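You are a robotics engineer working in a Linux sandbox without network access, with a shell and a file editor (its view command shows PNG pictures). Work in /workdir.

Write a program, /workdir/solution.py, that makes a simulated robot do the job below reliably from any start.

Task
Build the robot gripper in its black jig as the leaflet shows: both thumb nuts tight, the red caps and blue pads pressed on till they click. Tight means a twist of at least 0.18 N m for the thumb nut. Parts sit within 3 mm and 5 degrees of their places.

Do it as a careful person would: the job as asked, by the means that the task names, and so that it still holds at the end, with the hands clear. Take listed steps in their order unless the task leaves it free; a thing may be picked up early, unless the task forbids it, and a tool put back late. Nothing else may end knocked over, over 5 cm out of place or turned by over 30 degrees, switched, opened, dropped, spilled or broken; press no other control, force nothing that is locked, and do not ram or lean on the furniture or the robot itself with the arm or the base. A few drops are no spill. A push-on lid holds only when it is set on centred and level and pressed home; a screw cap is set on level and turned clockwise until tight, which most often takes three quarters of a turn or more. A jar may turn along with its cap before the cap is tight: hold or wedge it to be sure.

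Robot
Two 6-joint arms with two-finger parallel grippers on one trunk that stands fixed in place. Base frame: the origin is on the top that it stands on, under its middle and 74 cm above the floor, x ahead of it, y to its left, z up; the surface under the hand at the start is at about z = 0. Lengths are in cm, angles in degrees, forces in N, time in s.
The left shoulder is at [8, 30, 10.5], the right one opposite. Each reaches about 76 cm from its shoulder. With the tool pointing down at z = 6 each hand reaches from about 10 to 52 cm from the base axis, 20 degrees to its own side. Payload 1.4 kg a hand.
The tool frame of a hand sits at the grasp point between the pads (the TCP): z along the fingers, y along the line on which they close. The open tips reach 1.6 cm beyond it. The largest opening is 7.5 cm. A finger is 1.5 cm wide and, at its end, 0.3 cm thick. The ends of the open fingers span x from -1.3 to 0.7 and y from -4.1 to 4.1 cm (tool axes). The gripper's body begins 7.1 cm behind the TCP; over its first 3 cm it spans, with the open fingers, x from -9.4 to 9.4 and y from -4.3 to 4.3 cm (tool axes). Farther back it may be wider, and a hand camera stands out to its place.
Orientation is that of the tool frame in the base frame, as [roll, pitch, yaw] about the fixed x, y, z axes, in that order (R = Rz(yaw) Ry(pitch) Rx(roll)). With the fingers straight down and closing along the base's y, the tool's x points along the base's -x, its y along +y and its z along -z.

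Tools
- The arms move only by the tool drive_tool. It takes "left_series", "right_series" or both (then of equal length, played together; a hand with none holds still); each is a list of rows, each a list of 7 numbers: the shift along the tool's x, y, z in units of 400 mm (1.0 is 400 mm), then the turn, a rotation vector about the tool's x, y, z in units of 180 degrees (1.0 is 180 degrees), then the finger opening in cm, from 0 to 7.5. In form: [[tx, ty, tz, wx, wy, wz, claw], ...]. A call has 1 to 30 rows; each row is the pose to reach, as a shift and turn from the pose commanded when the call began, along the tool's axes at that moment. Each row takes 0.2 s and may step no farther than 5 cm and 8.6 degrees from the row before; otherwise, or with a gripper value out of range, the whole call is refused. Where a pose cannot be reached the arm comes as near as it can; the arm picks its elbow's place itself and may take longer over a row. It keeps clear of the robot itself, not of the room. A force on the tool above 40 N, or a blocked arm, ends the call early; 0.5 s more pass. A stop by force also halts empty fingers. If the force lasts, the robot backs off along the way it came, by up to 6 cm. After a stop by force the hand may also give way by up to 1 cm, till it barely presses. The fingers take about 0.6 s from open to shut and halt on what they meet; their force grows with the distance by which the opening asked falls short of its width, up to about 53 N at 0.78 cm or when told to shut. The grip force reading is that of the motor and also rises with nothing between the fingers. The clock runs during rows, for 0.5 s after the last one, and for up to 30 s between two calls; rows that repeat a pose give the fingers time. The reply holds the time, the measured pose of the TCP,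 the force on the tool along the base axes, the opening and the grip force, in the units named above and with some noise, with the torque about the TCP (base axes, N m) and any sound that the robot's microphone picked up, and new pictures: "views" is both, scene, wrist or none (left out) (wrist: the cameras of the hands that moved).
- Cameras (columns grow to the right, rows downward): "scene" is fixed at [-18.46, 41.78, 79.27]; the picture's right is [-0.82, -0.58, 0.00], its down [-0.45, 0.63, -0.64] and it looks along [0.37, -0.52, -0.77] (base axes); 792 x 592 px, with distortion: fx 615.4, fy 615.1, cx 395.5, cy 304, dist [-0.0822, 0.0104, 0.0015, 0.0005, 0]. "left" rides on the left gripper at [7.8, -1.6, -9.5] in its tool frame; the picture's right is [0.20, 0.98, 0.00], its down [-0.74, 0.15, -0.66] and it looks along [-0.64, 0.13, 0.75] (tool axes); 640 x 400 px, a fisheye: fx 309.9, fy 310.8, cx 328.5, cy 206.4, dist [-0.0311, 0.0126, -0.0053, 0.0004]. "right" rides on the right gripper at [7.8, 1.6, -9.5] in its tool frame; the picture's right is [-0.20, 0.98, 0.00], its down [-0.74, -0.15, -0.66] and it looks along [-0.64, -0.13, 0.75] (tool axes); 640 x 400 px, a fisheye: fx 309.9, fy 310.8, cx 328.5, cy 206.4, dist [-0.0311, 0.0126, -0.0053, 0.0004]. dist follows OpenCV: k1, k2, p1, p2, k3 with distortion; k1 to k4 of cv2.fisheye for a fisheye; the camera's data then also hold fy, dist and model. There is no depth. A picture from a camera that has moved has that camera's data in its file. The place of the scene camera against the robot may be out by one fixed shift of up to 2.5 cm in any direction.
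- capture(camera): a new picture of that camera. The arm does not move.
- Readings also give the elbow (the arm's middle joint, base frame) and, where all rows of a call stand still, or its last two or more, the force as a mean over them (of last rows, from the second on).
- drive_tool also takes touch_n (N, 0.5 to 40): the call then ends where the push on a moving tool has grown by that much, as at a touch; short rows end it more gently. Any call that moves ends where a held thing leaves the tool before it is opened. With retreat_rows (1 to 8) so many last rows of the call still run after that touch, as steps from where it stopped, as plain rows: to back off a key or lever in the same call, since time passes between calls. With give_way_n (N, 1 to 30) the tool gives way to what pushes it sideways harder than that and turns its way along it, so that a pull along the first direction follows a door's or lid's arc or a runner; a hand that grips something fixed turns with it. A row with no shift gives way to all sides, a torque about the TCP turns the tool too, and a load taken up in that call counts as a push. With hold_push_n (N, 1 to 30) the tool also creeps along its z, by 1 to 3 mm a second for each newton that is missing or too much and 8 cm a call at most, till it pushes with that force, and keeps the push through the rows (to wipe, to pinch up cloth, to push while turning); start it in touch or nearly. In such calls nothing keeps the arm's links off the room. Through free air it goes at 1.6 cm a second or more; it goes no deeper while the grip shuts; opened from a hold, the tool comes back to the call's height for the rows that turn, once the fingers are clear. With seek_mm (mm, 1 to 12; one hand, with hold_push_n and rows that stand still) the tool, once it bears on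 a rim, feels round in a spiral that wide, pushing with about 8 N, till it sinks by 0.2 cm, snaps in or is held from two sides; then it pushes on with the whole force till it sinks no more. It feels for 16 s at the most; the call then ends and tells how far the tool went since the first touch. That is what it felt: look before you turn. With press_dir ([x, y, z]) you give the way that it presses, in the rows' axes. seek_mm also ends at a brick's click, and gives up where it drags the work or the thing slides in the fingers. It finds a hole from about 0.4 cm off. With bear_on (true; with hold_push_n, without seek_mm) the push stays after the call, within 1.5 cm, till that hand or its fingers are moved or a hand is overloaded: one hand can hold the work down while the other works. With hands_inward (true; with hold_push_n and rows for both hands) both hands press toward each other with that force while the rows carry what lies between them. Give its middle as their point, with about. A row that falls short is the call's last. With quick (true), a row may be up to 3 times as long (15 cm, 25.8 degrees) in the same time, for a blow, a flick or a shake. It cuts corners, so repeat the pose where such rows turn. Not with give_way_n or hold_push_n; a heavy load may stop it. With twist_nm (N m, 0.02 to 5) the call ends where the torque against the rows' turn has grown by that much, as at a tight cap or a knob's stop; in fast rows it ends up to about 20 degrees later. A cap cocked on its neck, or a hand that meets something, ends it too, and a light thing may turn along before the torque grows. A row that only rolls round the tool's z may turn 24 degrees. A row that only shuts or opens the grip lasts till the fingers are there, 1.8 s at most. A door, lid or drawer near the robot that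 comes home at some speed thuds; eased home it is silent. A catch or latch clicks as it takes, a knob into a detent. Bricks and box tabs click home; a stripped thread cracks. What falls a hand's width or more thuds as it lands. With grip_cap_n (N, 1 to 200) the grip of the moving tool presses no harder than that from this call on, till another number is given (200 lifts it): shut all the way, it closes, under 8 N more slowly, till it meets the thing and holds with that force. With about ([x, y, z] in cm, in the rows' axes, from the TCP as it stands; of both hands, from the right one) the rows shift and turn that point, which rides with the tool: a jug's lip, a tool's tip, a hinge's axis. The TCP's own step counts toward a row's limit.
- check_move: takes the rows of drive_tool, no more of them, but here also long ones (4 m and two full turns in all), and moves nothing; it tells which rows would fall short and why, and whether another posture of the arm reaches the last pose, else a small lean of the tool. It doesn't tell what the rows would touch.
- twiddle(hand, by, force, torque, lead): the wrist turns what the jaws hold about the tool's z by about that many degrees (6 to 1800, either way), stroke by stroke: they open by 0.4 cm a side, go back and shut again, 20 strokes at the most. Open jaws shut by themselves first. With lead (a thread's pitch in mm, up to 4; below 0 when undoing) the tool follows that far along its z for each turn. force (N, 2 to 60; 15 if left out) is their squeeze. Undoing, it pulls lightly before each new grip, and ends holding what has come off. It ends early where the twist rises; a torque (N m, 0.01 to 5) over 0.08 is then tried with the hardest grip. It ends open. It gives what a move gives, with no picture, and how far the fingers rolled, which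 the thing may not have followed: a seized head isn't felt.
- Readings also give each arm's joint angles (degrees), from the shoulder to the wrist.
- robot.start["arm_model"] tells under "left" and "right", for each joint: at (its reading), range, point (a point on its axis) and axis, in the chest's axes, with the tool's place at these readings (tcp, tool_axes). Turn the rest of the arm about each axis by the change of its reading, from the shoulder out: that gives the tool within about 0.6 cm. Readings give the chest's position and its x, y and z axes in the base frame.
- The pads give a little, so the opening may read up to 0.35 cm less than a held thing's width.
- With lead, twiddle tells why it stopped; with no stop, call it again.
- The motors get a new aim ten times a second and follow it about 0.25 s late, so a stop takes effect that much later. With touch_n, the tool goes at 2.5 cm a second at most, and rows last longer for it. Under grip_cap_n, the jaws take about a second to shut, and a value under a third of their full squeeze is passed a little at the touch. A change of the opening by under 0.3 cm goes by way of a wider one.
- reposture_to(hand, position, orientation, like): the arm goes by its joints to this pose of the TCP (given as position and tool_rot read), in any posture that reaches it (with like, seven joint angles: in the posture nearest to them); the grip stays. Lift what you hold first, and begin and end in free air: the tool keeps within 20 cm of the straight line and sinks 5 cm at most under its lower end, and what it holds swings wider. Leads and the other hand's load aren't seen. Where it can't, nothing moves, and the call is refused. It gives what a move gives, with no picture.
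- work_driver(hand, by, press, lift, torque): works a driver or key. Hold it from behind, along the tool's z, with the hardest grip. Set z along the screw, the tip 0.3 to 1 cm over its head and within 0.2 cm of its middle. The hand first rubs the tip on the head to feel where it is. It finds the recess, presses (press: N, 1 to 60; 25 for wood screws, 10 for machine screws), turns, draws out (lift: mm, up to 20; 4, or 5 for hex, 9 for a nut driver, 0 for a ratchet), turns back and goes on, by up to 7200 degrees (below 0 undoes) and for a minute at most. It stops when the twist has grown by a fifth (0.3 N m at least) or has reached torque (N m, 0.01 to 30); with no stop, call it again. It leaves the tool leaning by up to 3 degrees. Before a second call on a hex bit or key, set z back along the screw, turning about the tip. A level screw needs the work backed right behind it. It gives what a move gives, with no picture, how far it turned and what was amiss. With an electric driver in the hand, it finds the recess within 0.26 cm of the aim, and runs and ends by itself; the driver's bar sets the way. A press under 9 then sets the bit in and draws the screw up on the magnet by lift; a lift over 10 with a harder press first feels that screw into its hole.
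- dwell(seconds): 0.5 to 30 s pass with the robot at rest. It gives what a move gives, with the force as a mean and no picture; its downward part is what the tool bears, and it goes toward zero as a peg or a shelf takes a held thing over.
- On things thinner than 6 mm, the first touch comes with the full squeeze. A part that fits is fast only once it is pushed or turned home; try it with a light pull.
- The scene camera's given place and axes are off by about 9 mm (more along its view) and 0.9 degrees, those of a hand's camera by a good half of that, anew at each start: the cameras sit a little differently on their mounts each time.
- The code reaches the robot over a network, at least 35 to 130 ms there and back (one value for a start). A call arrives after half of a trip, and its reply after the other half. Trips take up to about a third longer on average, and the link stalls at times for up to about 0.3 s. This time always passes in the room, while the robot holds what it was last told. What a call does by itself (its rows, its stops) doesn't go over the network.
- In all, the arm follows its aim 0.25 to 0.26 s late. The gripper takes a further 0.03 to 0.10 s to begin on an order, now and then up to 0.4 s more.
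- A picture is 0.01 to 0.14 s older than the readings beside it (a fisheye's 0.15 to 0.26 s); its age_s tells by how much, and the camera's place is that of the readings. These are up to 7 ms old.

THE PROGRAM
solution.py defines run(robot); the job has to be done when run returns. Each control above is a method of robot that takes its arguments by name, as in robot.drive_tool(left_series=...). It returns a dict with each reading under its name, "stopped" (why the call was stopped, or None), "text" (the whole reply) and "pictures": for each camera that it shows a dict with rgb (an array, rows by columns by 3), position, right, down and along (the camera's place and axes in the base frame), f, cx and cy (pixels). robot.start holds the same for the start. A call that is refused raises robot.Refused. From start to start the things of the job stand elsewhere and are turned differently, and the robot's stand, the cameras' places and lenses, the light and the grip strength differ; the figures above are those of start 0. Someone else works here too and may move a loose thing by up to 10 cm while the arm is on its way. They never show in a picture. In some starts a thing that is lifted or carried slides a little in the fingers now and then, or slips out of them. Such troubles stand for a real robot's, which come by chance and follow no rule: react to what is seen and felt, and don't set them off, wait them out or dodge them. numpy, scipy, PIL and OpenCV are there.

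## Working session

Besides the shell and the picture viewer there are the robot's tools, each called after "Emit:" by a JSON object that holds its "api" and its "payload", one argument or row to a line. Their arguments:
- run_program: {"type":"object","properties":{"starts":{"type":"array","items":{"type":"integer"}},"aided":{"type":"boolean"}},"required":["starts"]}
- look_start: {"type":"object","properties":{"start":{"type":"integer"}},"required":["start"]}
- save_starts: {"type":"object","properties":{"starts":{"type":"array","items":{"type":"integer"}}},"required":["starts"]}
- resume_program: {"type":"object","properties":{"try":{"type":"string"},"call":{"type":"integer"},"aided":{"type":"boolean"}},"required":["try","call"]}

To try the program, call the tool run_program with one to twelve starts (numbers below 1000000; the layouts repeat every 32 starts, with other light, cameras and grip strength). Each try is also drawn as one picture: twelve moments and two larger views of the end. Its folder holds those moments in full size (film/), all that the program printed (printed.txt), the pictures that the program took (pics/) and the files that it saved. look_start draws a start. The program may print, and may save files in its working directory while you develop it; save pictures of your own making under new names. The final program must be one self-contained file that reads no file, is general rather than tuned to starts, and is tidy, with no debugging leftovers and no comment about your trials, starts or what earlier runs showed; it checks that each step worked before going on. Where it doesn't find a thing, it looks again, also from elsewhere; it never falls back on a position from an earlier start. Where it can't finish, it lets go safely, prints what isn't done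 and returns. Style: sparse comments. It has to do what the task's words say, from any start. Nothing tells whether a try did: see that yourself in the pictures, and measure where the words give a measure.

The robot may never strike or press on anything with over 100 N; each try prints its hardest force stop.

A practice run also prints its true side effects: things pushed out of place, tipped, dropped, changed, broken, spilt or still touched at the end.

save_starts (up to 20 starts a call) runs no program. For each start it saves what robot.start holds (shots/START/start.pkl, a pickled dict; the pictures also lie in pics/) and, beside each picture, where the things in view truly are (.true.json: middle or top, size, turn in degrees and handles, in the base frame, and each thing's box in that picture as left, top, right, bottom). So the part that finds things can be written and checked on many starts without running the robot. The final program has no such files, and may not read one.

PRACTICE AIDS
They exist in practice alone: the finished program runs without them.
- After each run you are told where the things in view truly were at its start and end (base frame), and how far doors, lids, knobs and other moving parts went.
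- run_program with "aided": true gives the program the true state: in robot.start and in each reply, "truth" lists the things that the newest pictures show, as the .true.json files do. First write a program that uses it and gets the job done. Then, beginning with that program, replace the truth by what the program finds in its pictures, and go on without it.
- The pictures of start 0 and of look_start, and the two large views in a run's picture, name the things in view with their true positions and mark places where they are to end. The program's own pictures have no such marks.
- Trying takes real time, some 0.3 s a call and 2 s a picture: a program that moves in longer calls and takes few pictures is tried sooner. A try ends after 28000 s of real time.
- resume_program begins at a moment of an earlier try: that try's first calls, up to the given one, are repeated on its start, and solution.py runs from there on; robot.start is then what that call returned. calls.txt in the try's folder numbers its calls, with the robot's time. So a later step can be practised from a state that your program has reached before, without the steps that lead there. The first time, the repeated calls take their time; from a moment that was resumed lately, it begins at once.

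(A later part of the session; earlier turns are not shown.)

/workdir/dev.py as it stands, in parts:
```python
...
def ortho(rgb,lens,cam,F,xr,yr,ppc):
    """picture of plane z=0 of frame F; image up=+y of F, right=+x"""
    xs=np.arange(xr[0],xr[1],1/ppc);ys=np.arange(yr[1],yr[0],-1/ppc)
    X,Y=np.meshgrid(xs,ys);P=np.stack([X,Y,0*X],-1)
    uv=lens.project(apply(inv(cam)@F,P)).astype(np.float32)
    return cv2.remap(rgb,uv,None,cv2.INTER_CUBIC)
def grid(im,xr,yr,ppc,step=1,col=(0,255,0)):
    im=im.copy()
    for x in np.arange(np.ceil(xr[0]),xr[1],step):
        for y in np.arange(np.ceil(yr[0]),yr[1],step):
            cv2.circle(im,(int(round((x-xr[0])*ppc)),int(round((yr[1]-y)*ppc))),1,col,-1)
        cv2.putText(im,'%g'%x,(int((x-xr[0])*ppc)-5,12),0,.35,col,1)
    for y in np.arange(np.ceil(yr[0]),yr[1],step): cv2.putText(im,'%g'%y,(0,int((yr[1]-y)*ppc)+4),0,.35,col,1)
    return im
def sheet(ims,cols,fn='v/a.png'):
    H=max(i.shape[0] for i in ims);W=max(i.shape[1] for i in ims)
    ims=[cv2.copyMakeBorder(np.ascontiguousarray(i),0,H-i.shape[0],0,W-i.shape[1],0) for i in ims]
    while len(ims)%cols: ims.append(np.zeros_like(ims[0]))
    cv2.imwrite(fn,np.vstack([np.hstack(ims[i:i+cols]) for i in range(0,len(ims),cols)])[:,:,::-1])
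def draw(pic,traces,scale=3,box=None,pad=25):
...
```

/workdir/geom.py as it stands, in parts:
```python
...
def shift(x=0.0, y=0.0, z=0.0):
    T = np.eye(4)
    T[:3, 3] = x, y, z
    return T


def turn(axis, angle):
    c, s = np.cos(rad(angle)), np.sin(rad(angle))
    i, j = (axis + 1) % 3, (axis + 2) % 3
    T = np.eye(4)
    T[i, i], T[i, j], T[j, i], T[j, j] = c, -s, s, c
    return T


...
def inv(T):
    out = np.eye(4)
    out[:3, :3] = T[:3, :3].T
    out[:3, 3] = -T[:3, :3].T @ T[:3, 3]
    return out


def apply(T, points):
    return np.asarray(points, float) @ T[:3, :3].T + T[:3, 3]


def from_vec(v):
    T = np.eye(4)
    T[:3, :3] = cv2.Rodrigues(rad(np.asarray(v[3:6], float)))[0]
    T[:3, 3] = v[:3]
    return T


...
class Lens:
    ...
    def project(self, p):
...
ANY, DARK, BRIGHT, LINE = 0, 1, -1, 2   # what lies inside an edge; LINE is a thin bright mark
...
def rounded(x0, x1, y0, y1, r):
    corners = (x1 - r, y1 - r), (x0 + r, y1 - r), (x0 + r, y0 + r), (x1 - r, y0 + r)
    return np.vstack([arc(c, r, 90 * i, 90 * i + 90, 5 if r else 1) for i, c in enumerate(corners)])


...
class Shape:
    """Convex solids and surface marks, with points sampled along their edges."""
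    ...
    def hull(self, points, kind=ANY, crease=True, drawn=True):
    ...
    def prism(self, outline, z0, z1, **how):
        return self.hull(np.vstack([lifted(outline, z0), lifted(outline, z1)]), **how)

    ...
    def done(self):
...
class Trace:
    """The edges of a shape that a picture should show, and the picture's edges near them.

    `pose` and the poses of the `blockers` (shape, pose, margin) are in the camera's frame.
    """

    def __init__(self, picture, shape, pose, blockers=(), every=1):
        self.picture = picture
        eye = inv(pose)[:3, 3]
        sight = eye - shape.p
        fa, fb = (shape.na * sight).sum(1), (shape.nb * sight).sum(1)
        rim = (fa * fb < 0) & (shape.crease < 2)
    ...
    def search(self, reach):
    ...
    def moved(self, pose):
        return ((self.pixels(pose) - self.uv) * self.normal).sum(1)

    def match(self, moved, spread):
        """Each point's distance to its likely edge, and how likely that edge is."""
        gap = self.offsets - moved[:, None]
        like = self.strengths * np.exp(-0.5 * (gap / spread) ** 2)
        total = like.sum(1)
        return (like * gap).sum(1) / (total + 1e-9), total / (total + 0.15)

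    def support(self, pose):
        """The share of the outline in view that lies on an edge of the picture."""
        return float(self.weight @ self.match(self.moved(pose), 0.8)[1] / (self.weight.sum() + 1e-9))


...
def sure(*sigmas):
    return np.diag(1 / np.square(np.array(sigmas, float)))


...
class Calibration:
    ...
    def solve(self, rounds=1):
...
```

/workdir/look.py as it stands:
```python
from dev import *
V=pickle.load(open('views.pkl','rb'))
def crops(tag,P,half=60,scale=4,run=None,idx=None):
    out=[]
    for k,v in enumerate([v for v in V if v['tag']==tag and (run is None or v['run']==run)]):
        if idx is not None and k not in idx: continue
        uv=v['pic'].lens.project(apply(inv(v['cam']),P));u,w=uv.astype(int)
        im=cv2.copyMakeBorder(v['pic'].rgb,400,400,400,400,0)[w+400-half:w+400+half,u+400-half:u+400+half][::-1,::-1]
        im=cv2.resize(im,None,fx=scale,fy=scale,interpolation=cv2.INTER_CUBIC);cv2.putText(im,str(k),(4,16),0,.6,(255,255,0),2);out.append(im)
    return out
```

View /workdir/v/a.png

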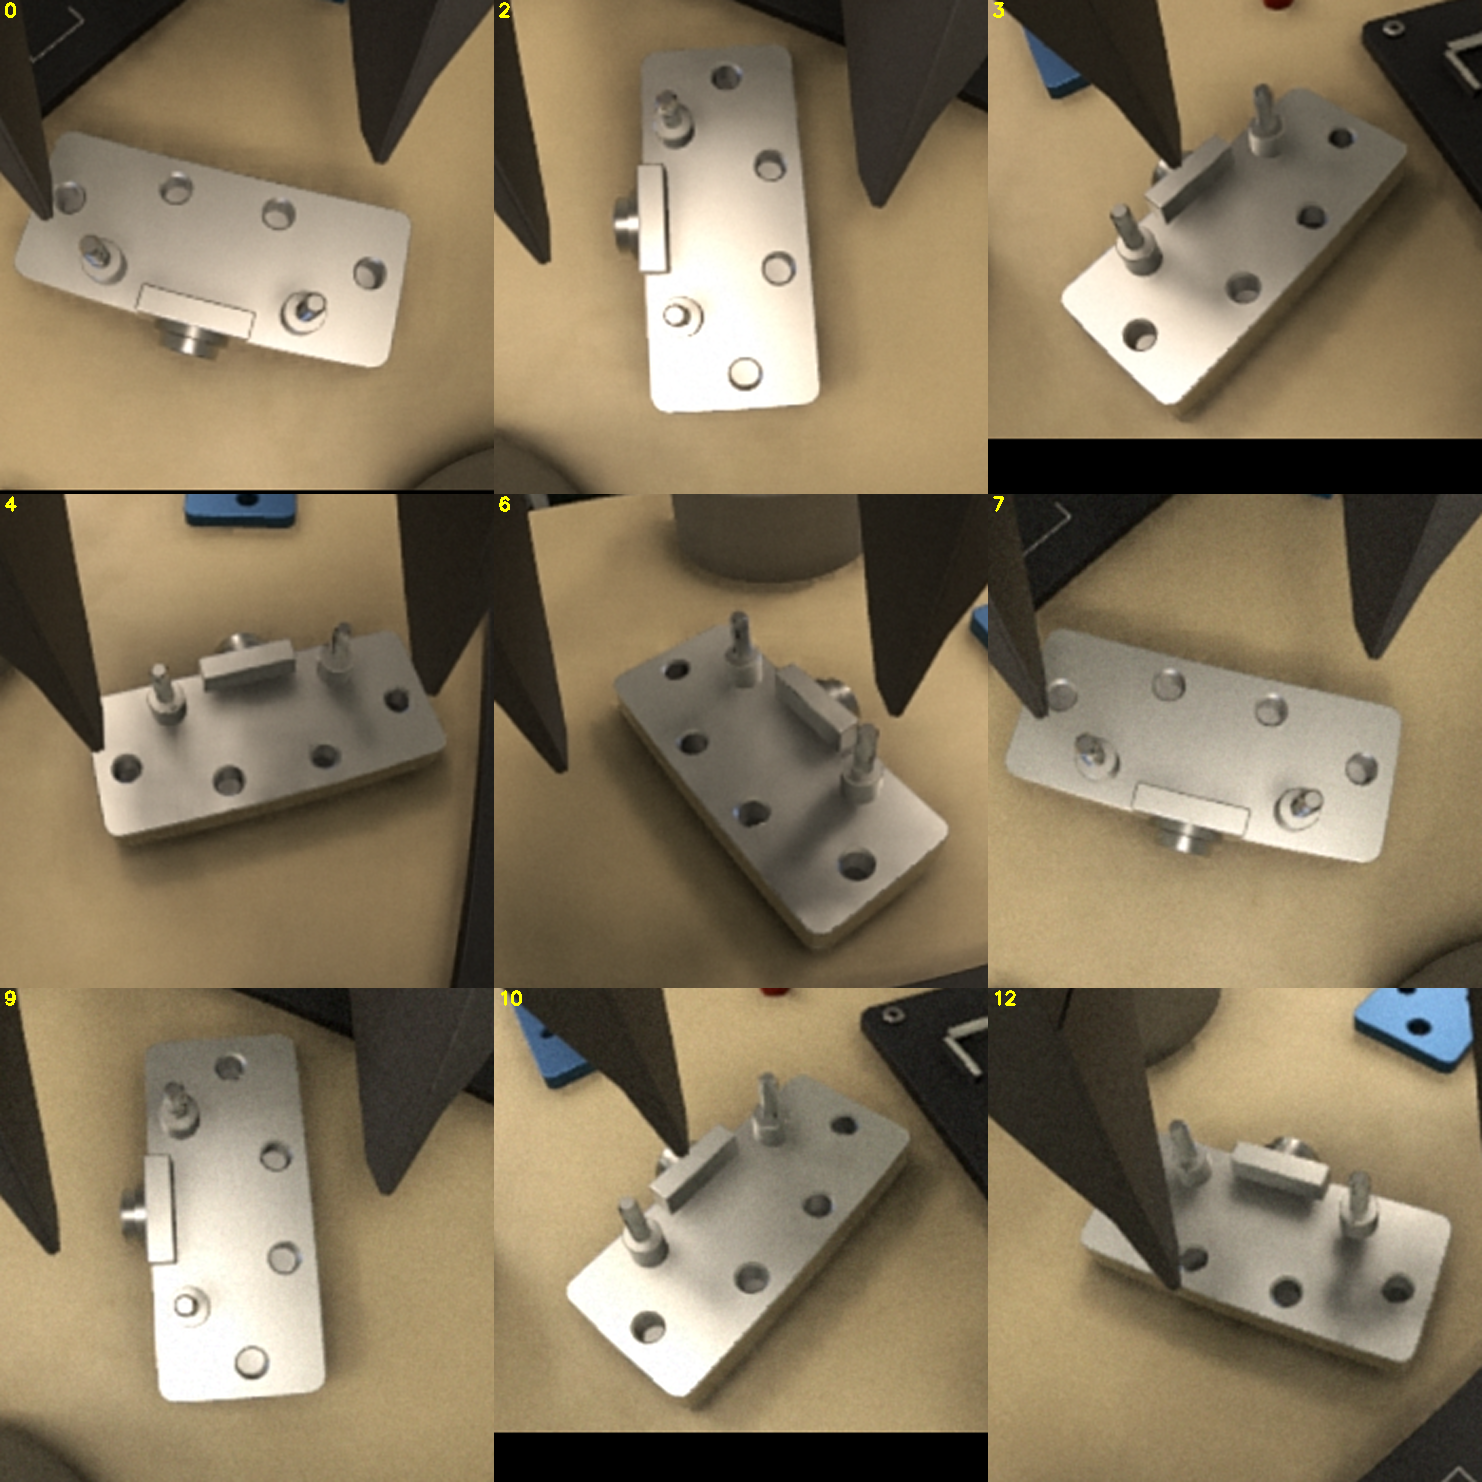

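```bash
cd /workdir && python - <<'EOF'
from look import *
R=[v for v in V if v['tag']=='handR' and v['run']=='007_start9'];L=[v for v in V if v['tag']=='handL' and v['run']=='007_start9']
out=[]
for r,l in zip(R,L):
    T=inv(l['cam'])@r['tool'];u,w=l['pic'].lens.project(apply(T,[0,0,-4])).astype(int);h=100;s=2.5
    im=cv2.copyMakeBorder(l['pic'].rgb,400,400,400,400,0)[w+400-h:w+400+h,u+400-h:u+400+h]
    im=cv2.resize((255*(im/255.)**.55).astype(np.uint8),None,fx=s,fy=s,interpolation=cv2.INTER_CUBIC)
    for k,c in enumerate([(255,0,0),(0,255,0),(0,0,255)]):
        a,b=((l['pic'].lens.project(apply(T,[[0,0,0],np.eye(3)[k]*1.6]))-[u-h,w-h]+.5)*s).astype(int)
        cv2.line(im,tuple(map(int,a)),tuple(map(int,b)),c,1)
    out.append(im[::-1,::-1])
sheet(out,3)
G=[v for v in V if v['tag']=='grip' and v['run']=='007_start9']
print([(v['h'],v['grip']) for v in G])
sheet([(255*(v['pic'].rgb[::-1,::-1]/255.)**.6).astype(np.uint8) for v in G if v['grip']>7 or v['grip']<3.5][:8],2,'v/b.png')
EOF
```

```text
[('left', 7.5), ('left', 4.99), ('left', 3.01), ('left', 1.5), ('left', 0.0), ('right', 7.47), ('right', 4.98), ('right', 2.98), ('right', 1.47), ('right', 0.0)]
```

View /workdir/v/a.png

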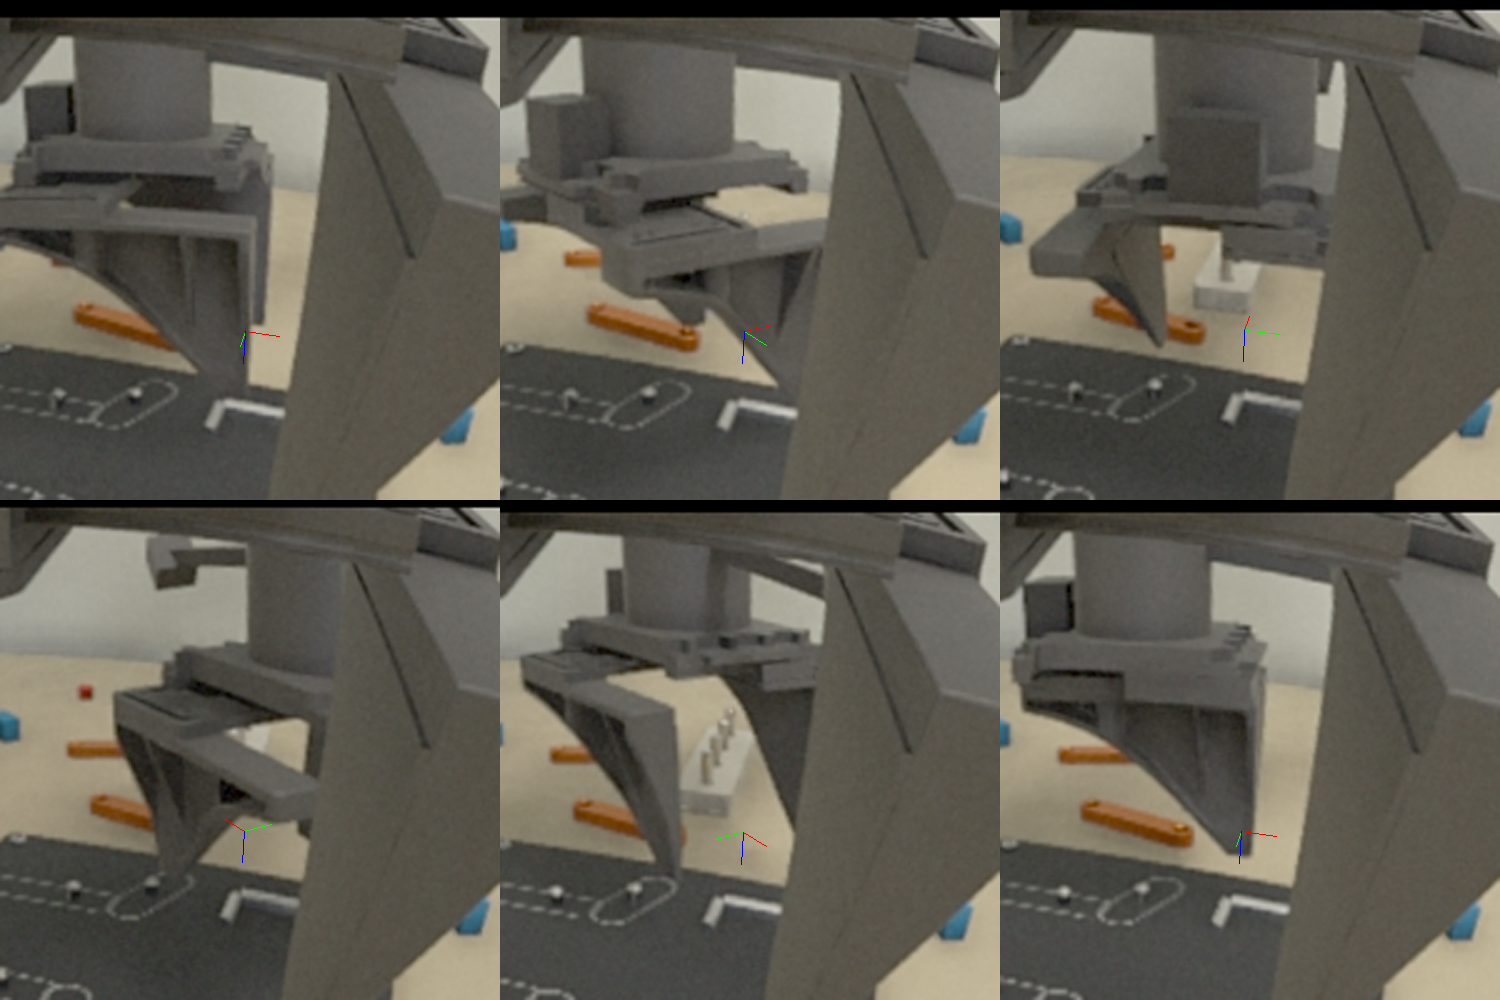

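View /workdir/v/b.png

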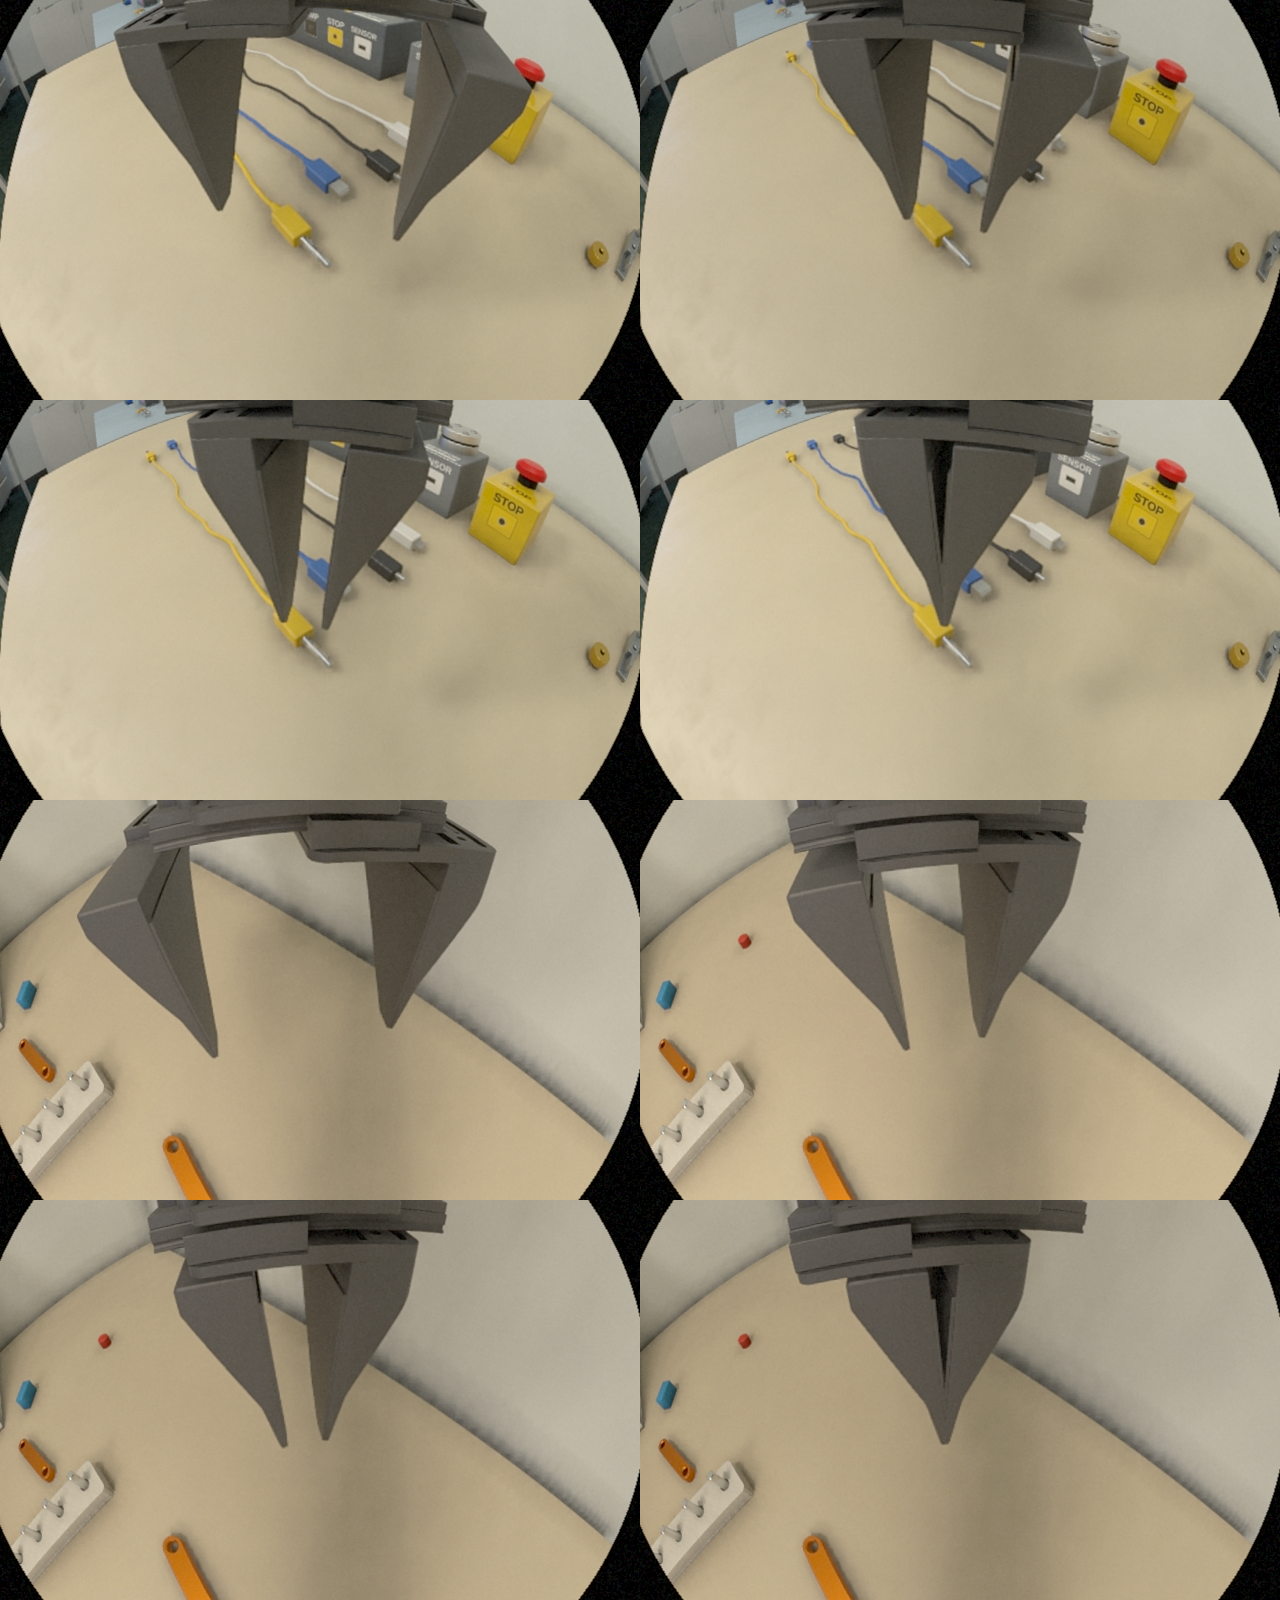

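```bash
cd /workdir && python - <<'EOF'
from look import *
G=[v for v in V if v['tag']=='grip' and v['run']=='007_start9' and v['h']=='right']
out=[]
def gam(a): return (255*(a/255.)**.55).astype(np.uint8)
v=G[0];w=v['grip']/2;p=v['pic']
for sg in (-1,1):
    F=shift(0,sg*w,0)@turn(0,-90)   # plane x, up = -z
    out.append(grid(gam(ortho(p.rgb,p.lens,v['mount'],F,(-8,3),(-3,9),40)),(-8,3),(-3,9),40))
R=[v for v in V if v['tag']=='handR' and v['run']=='007_start9'];L=[v for v in V if v['tag']=='handL' and v['run']=='007_start9']
p=L[5]['pic'];out.append(grid(gam(ortho(p.rgb,p.lens,inv(R[5]['tool'])@L[5]['cam'],shift(0,.3,0)@turn(0,-90),(-11,3),(-3,9),40)),(-11,3),(-3,9),40))
for v in (G[0],G[2],G[4]):
    p=v['pic'];F=shift(.6,0,0)@turn(2,90)@turn(0,-90)
    out.append(grid(gam(ortho(p.rgb,p.lens,v['mount'],F,(-7,7),(-3,9),40)),(-7,7),(-3,9),40))
sheet(out,3)
EOF
```

```text
(no output)
```

View /workdir/v/a.png

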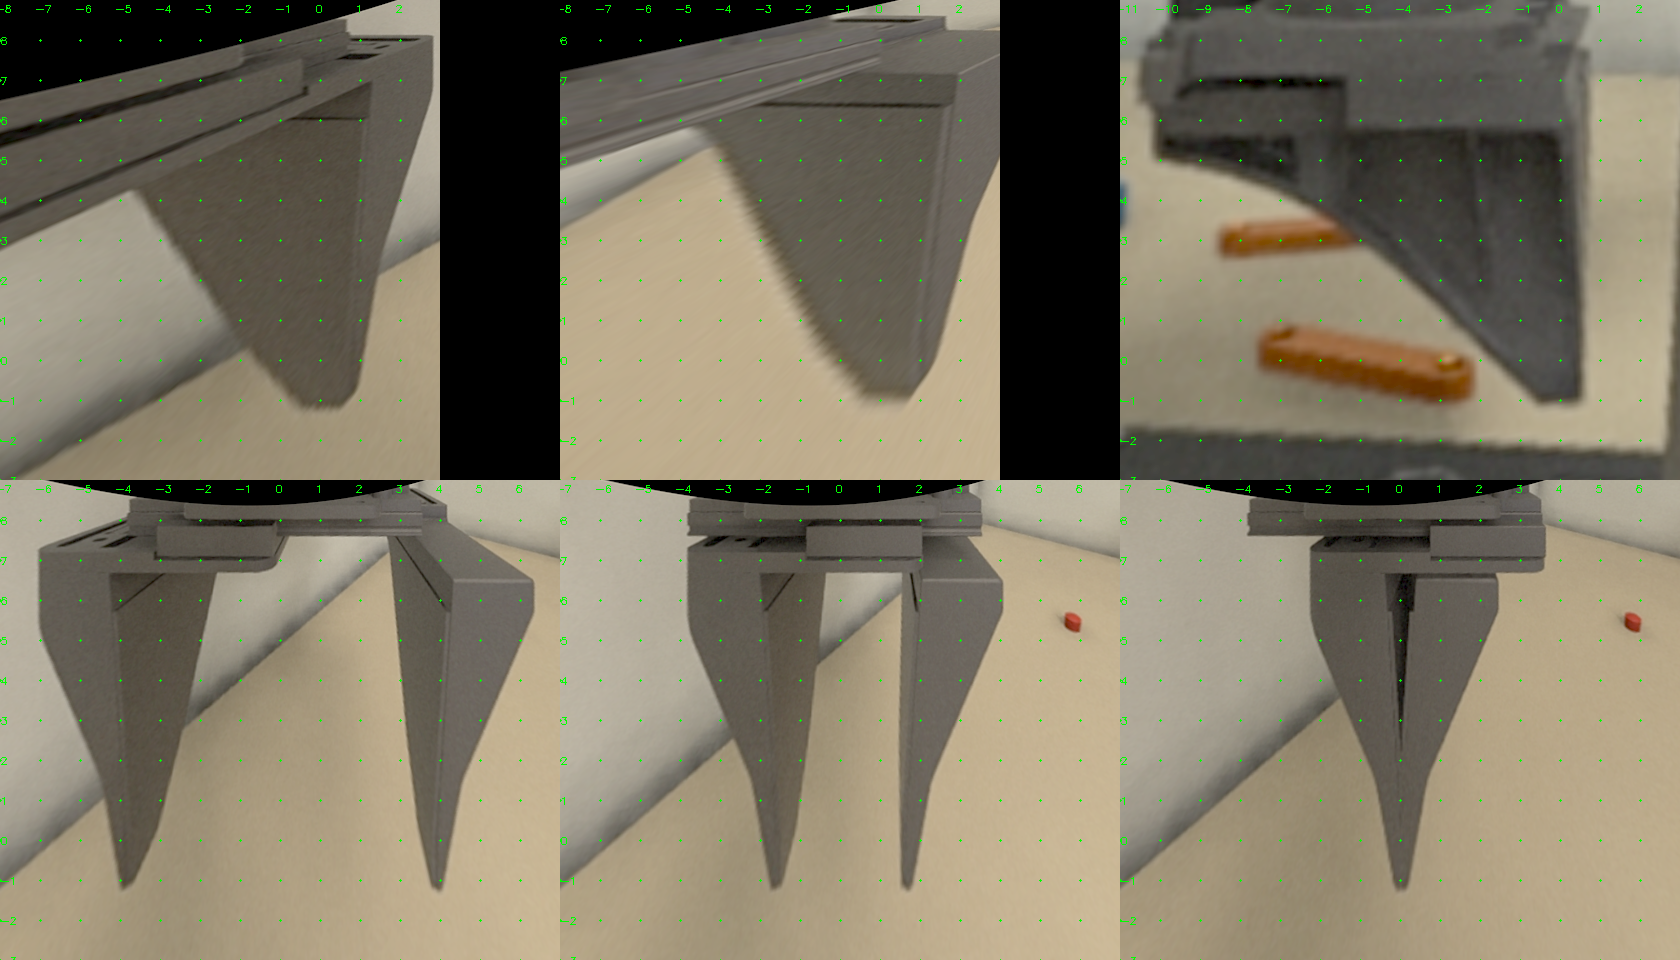

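```bash
cd /workdir && cat > ba.py <<'EOF'
from look import *
def ba(fn,G,views,fixed=(),reaches=(8,6,4,3,3,2),gs=.3,hprior=(2,2,.05,.15,.15,10),vprior=(.05,.05,.04,.1,.1,.1),H=None,verbose=True):
    """views: dicts with pic, base (camera<-object), group, key (extra shape argument), blockers"""
    keys=[k for k in G if k not in fixed];G0=dict(G);groups=sorted({v['group'] for v in views})
    H=H or {g:np.zeros(6) for g in groups};n=len(keys);N=n+6*len(groups)
    for v in views: v.setdefault('d',np.zeros(6))
    for it,reach in enumerate(reaches):
        SS={}
        for key in {v.get('key') for v in views}:
            a=() if key is None else key
            S=fn(G,*a);dS=[]
            for k in keys:
                for e in (1e-4,-1e-4):
                    S2=fn({**G,k:G[k]+e},*a)
                    if S2.p.shape==S.p.shape and abs(S2.p-S.p).max()<3e-3: dS.append((S2.p-S.p)/e);break
                else:
                    from scipy.spatial import cKDTree
                    d,j=cKDTree(S2.p).query(S.p);dS.append((S2.p[j]-S.p)/e*(d<2e-3)[:,None])
            SS[key]=S,dS
        T=[]
        for v in views:
            S,dS=SS[v.get('key')];P=v['base']@from_vec(H[v['group']])@from_vec(v['d']);p=v['pic']
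            t=Trace(p,S,P,v.get('blockers',()))
            if len(t.p)<5: T.append(None);continue
            t.search(reach)
            Jp=np.stack([t.moved(P@from_vec(d))/1e-3 for d in np.eye(6)*1e-3],1)
            Jg=np.stack([((p.lens.project(apply(P,t.p+1e-3*d[t.index]))-t.uv)*t.normal).sum(1)/1e-3 for d in dS]+[np.zeros(len(t.p))],1)[:,:-1]
            J=np.zeros((len(t.p),N));J[:,:n]=Jg;g=n+6*groups.index(v['group']);J[:,g:g+6]=Jp
            T.append((t,J,Jp));v['trace']=t;v['P']=P;v['sup']=t.support(P)
        x=np.zeros(N);ds=[np.zeros(6) for v in views]
        for spread in np.geomspace(reach/2,max(.7,reach/5),5):
            A=np.diag(np.r_[np.full(n,1/gs**2),np.tile(1/np.array(hprior,float)**2,len(groups))])
            b=-A@np.r_[[G[k]-G0[k] for k in keys],np.concatenate([H[g] for g in groups])];back=[]
            for v,o,d in zip(views,T,ds):
                if o is None: back.append(None);continue
                t,J,Jp=o;m=J@x+Jp@d;gap,tr=t.match(m,spread);w=t.weight*tr*.5;r=gap+m;Q=sure(*v.get('vprior',vprior))
                C=np.linalg.inv(Jp.T@(Jp*w[:,None])+Q);B=Jp.T@(J*w[:,None]);c=Jp.T@(w*r)-Q@v['d']
                A+=J.T@(J*w[:,None])-B.T@C@B;b+=J.T@(w*r)-B.T@C@c;back.append((C,B,c))
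            x=np.linalg.solve(A,b);ds=[np.zeros(6) if o is None else o[0]@(o[2]-o[1]@x) for o in back]
        for k,d in zip(keys,x): G[k]=float(G[k]+d)
        for j,g in enumerate(groups): H[g]=H[g]+x[n+6*j:n+6*j+6]
        for v,d in zip(views,ds): v['d']=v['d']+d
    if verbose:
        sd=np.sqrt(np.diag(np.linalg.inv(A)))
        print('support',np.percentile([v.get('sup',0) for v in views],[0,25,50,100]))
        print(' '.join('%s=%.3f(%.0f)'%(k,G[k],sd[j]*1000) for j,k in enumerate(keys)))
        for g in groups: print(g,H[g])
    return H
def show(views,cols=3,size=480,fn='v/a.png',pad=14):
    out=[]
    for v in views:
        t=v['trace'];lo=t.uv.min(0)-pad;hi=t.uv.max(0)+pad;c=(lo+hi)/2;h=(hi-lo).max()/2
        lo=np.maximum(c-h,0).astype(int);hi=(c+h).astype(int)
        out.append(draw(v['pic'],[t],size/(2*h),(*lo,*hi))[::-1,::-1])
    sheet(out,cols,fn)
EOF
cat > m_grip.py <<'EOF'
from ba import *
G=dict(tip=1.15,xf=.6,xf2=.6,xb=-.55,t0=.17,zk=-1.5,tk=.65,xk=-3.2,gk=.05,zu=-5.5,tu=2.25,tu2=2.25,gu=.25,xu=-7.5,g0=0.0,xt=.45)
def blade(s,G,side,w,tu,**how):
    y=lambda v:side*(w/2+v)
    tip=[(x,y(v),G['tip']) for x in (G['xt'],G['xb']) for v in (G['g0'],G['t0'])]
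    neck=[(x,y(v),G['zk']) for x in (G['xf'],G['xk']) for v in (G['gk'],G['tk'])]
    root=[(x,y(v),G['zu']) for x in (G['xf2'],G['xu']) for v in (G['gu'],tu)]
    s.hull(np.array(tip+neck),**how).hull(np.array(neck+root),**how)
def fn(G,w,m):
    s=Shape()
    blade(s,G,m,w,G['tu'],kind=DARK,crease=False);blade(s,G,-m,w,G['tu2'],kind=DARK,crease=False)
    s.prism(rounded(-10,.7,-7,7,0),-9,-5.4,drawn=False)
    return s.done()
views=[dict(pic=v['pic'],base=inv(v['mount']),group=v['run'][4:]+v['h'],key=(round(v['grip']*2)/2,1 if v['h']=='right' else -1),vprior=(.005,)*3+(.02,)*3) for v in V if v['tag']=='grip']
H=ba(fn,G,views,fixed=('zu',),hprior=(.1,.15,.1,.2,.2,1),reaches=(12,8,6,4,3,3,2,2))
show([views[k] for k in (0,2,4,5,8,10,13,15,19)],size=500)
EOF
python m_grip.py
```

```text
support [0.31 0.74 0.79 0.82]
tip=1.266(37) xf=0.643(51) xf2=0.836(53) xb=-0.597(63) t0=0.247(11) zk=-1.408(53) tk=0.737(16) xk=-2.948(77) gk=0.070(8) tu=2.318(15) tu2=2.222(22) gu=0.342(14) xu=-6.759(169) g0=-0.019(8) xt=0.638(51)
start105left [ 0.05 -0.04  0.08  0.08 -0.06 -0.28]
start105right [ 0.04 -0.   -0.03  0.1   0.03 -0.2 ]
start9left [ 0.06 -0.04  0.05  0.03 -0.05 -0.41]
start9right [ 0.01  0.03 -0.13  0.01  0.04 -0.2 ]
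```

View /workdir/v/a.png

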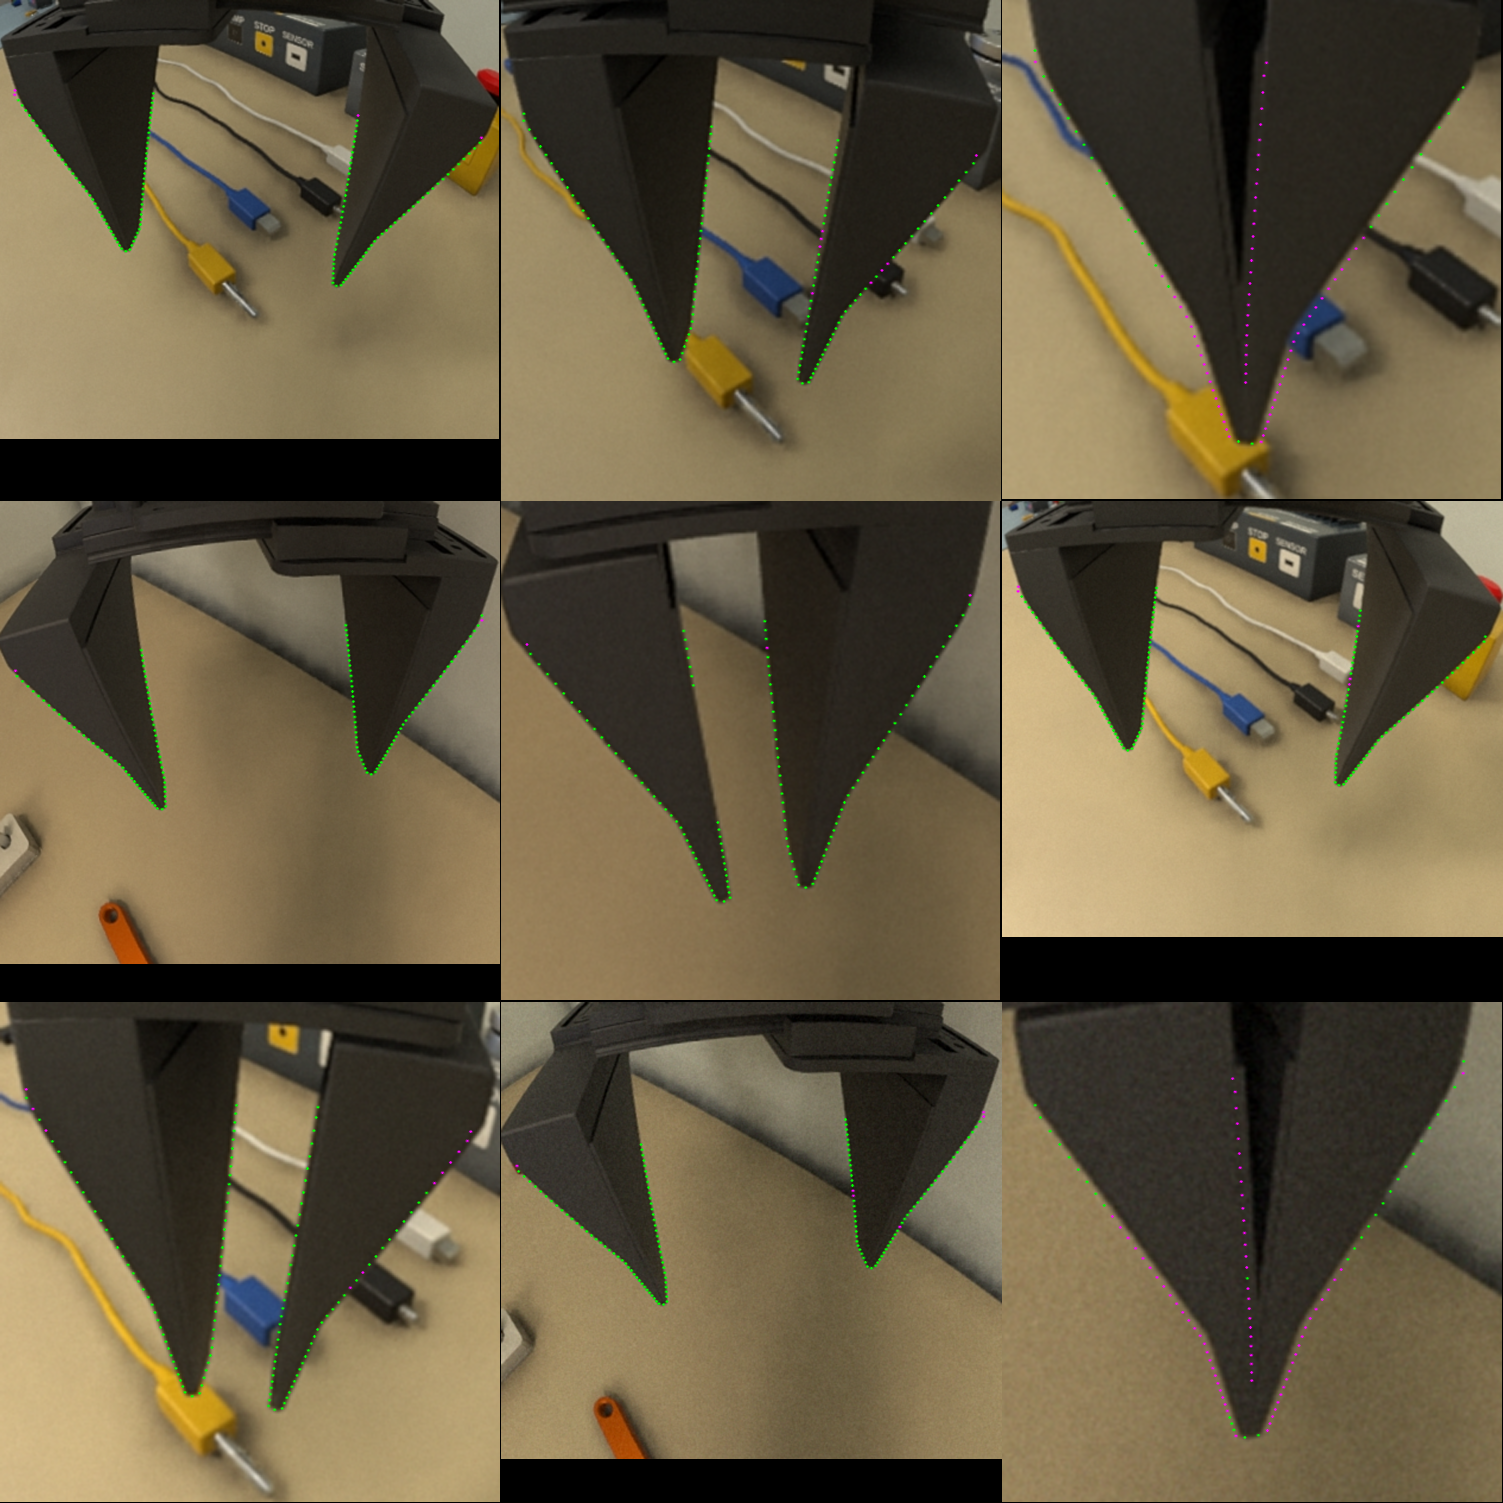

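```bash
cd /workdir && sed -i "s/for v in V if v\['tag'\]=='grip'\]/for v in V if v['tag']=='grip' and v['grip']>1]/; /^show/d" m_grip.py && python m_grip.py && python - <<'EOF'
from look import *
g=turn(2,-2.6)
sheet(crops('finger',apply(g,(40.5,13.8,1.5)),115,2.15,idx=(0,1,2,3,4,5,6,9,12)),3)
EOF
```

```text
support [0.77 0.81 0.82 0.84]
tip=1.312(58) xf=0.606(51) xf2=0.638(57) xb=-0.602(63) t0=0.270(12) zk=-1.345(67) tk=0.755(17) xk=-2.913(76) gk=0.071(8) tu=2.478(31) tu2=2.451(44) gu=0.353(16) xu=-6.750(162) g0=-0.010(8) xt=0.608(51)
start105left [ 0.04 -0.03  0.08  0.11 -0.06 -0.15]
start105right [ 0.03 -0.01 -0.02 -0.01  0.01 -0.36]
start9left [ 0.05 -0.03  0.05  0.11 -0.03 -0.26]
start9right [ 0.    0.02 -0.13 -0.02  0.04 -0.31]
```

View /workdir/v/a.png

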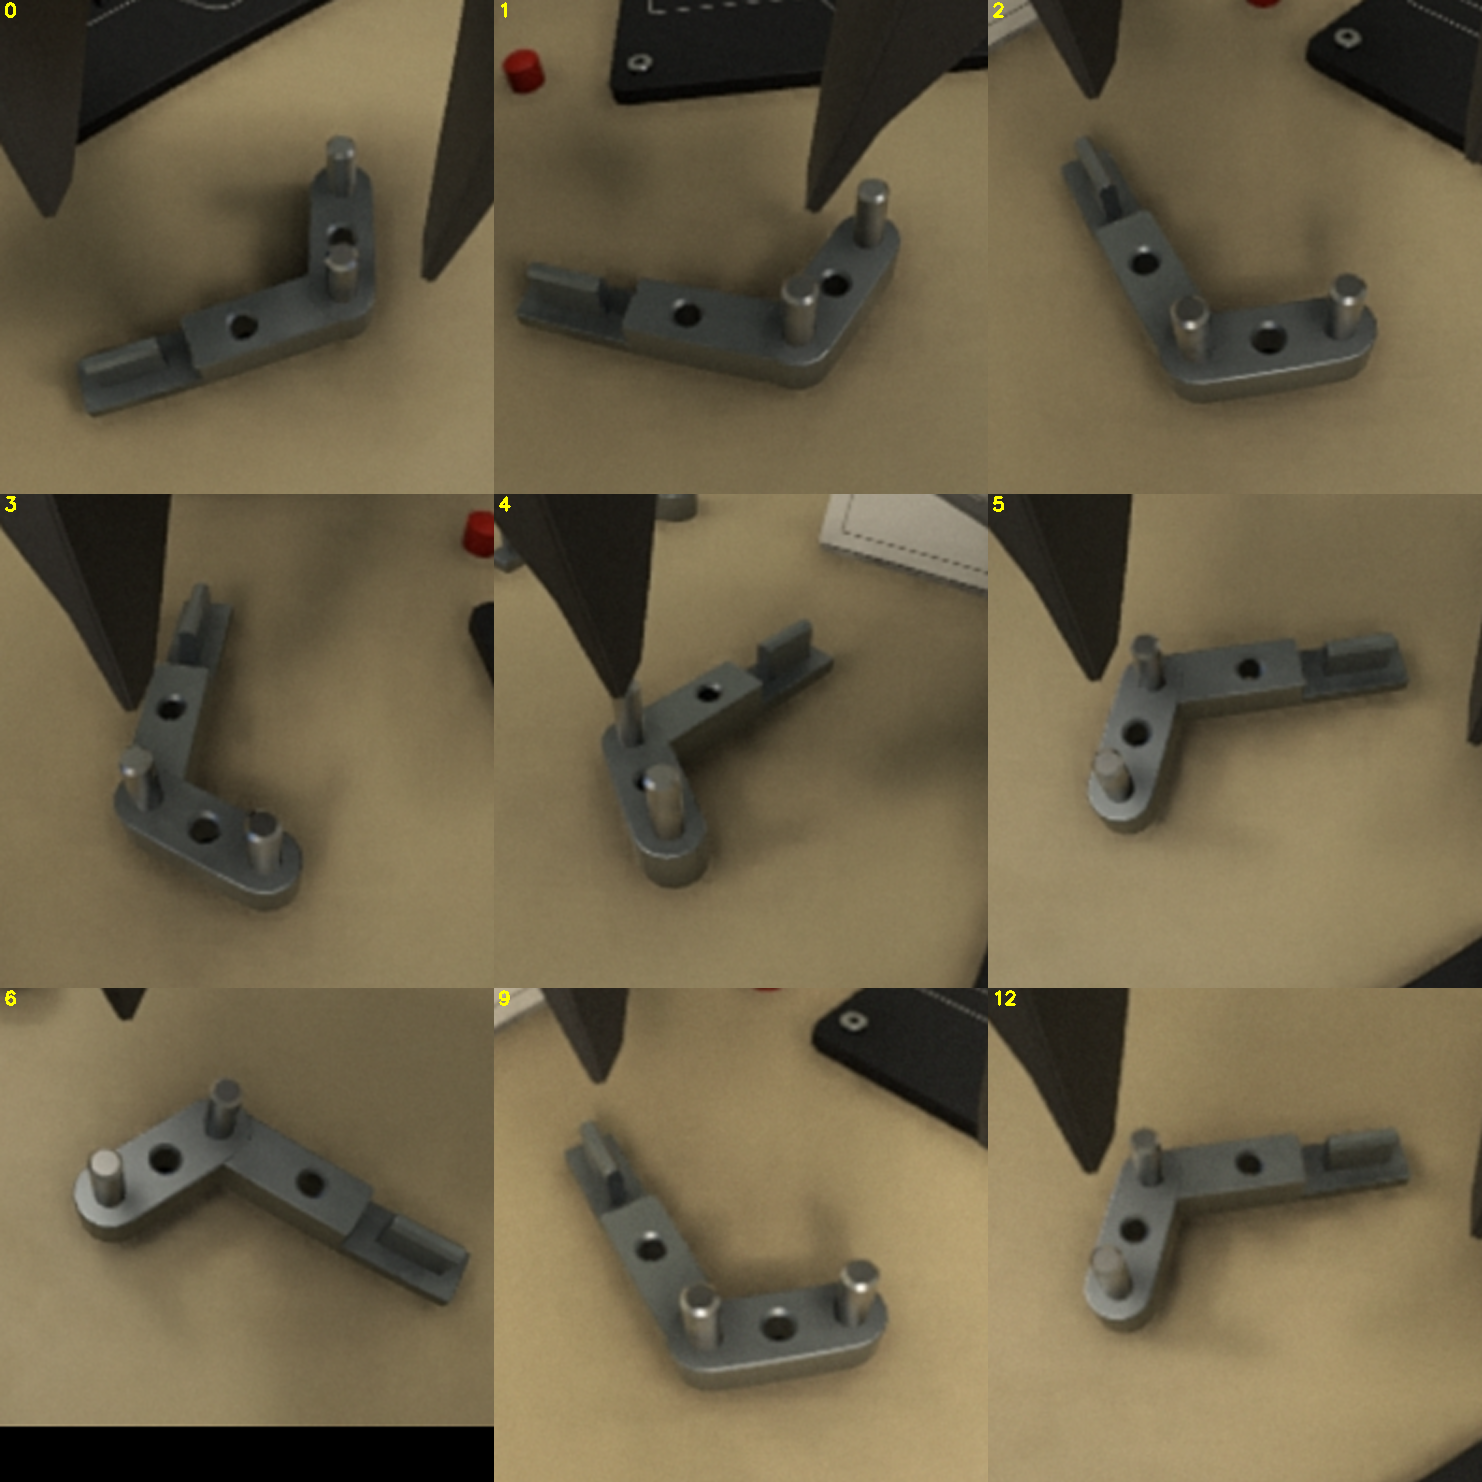

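```bash
cd /workdir && python - <<'EOF'
from look import *
g=turn(2,-2.6)
I=(0,2,3,4,6,9)
sheet(crops('pad',apply(g,(19.2,-14.1,1)),50,2.6,idx=I)+crops('nut',apply(g,(30.2,20.2,1)),45,2.88,idx=I)+crops('cap',apply(g,(20.2,9.3,.7)),32,4.06,idx=I)+crops('link',apply(g,(24.6,-20.2,.5)),100,1.3,idx=I),6)
sheet(crops('rack',apply(g,(34.5,-29,1.5)),130,1.9,idx=(0,2,3,5,6,10))+crops('cover',apply(g,(10.2,12.8,.5)),130,1.9,idx=(0,3,5)),3,'v/b.png')
EOF
```

```text
(no output)
```

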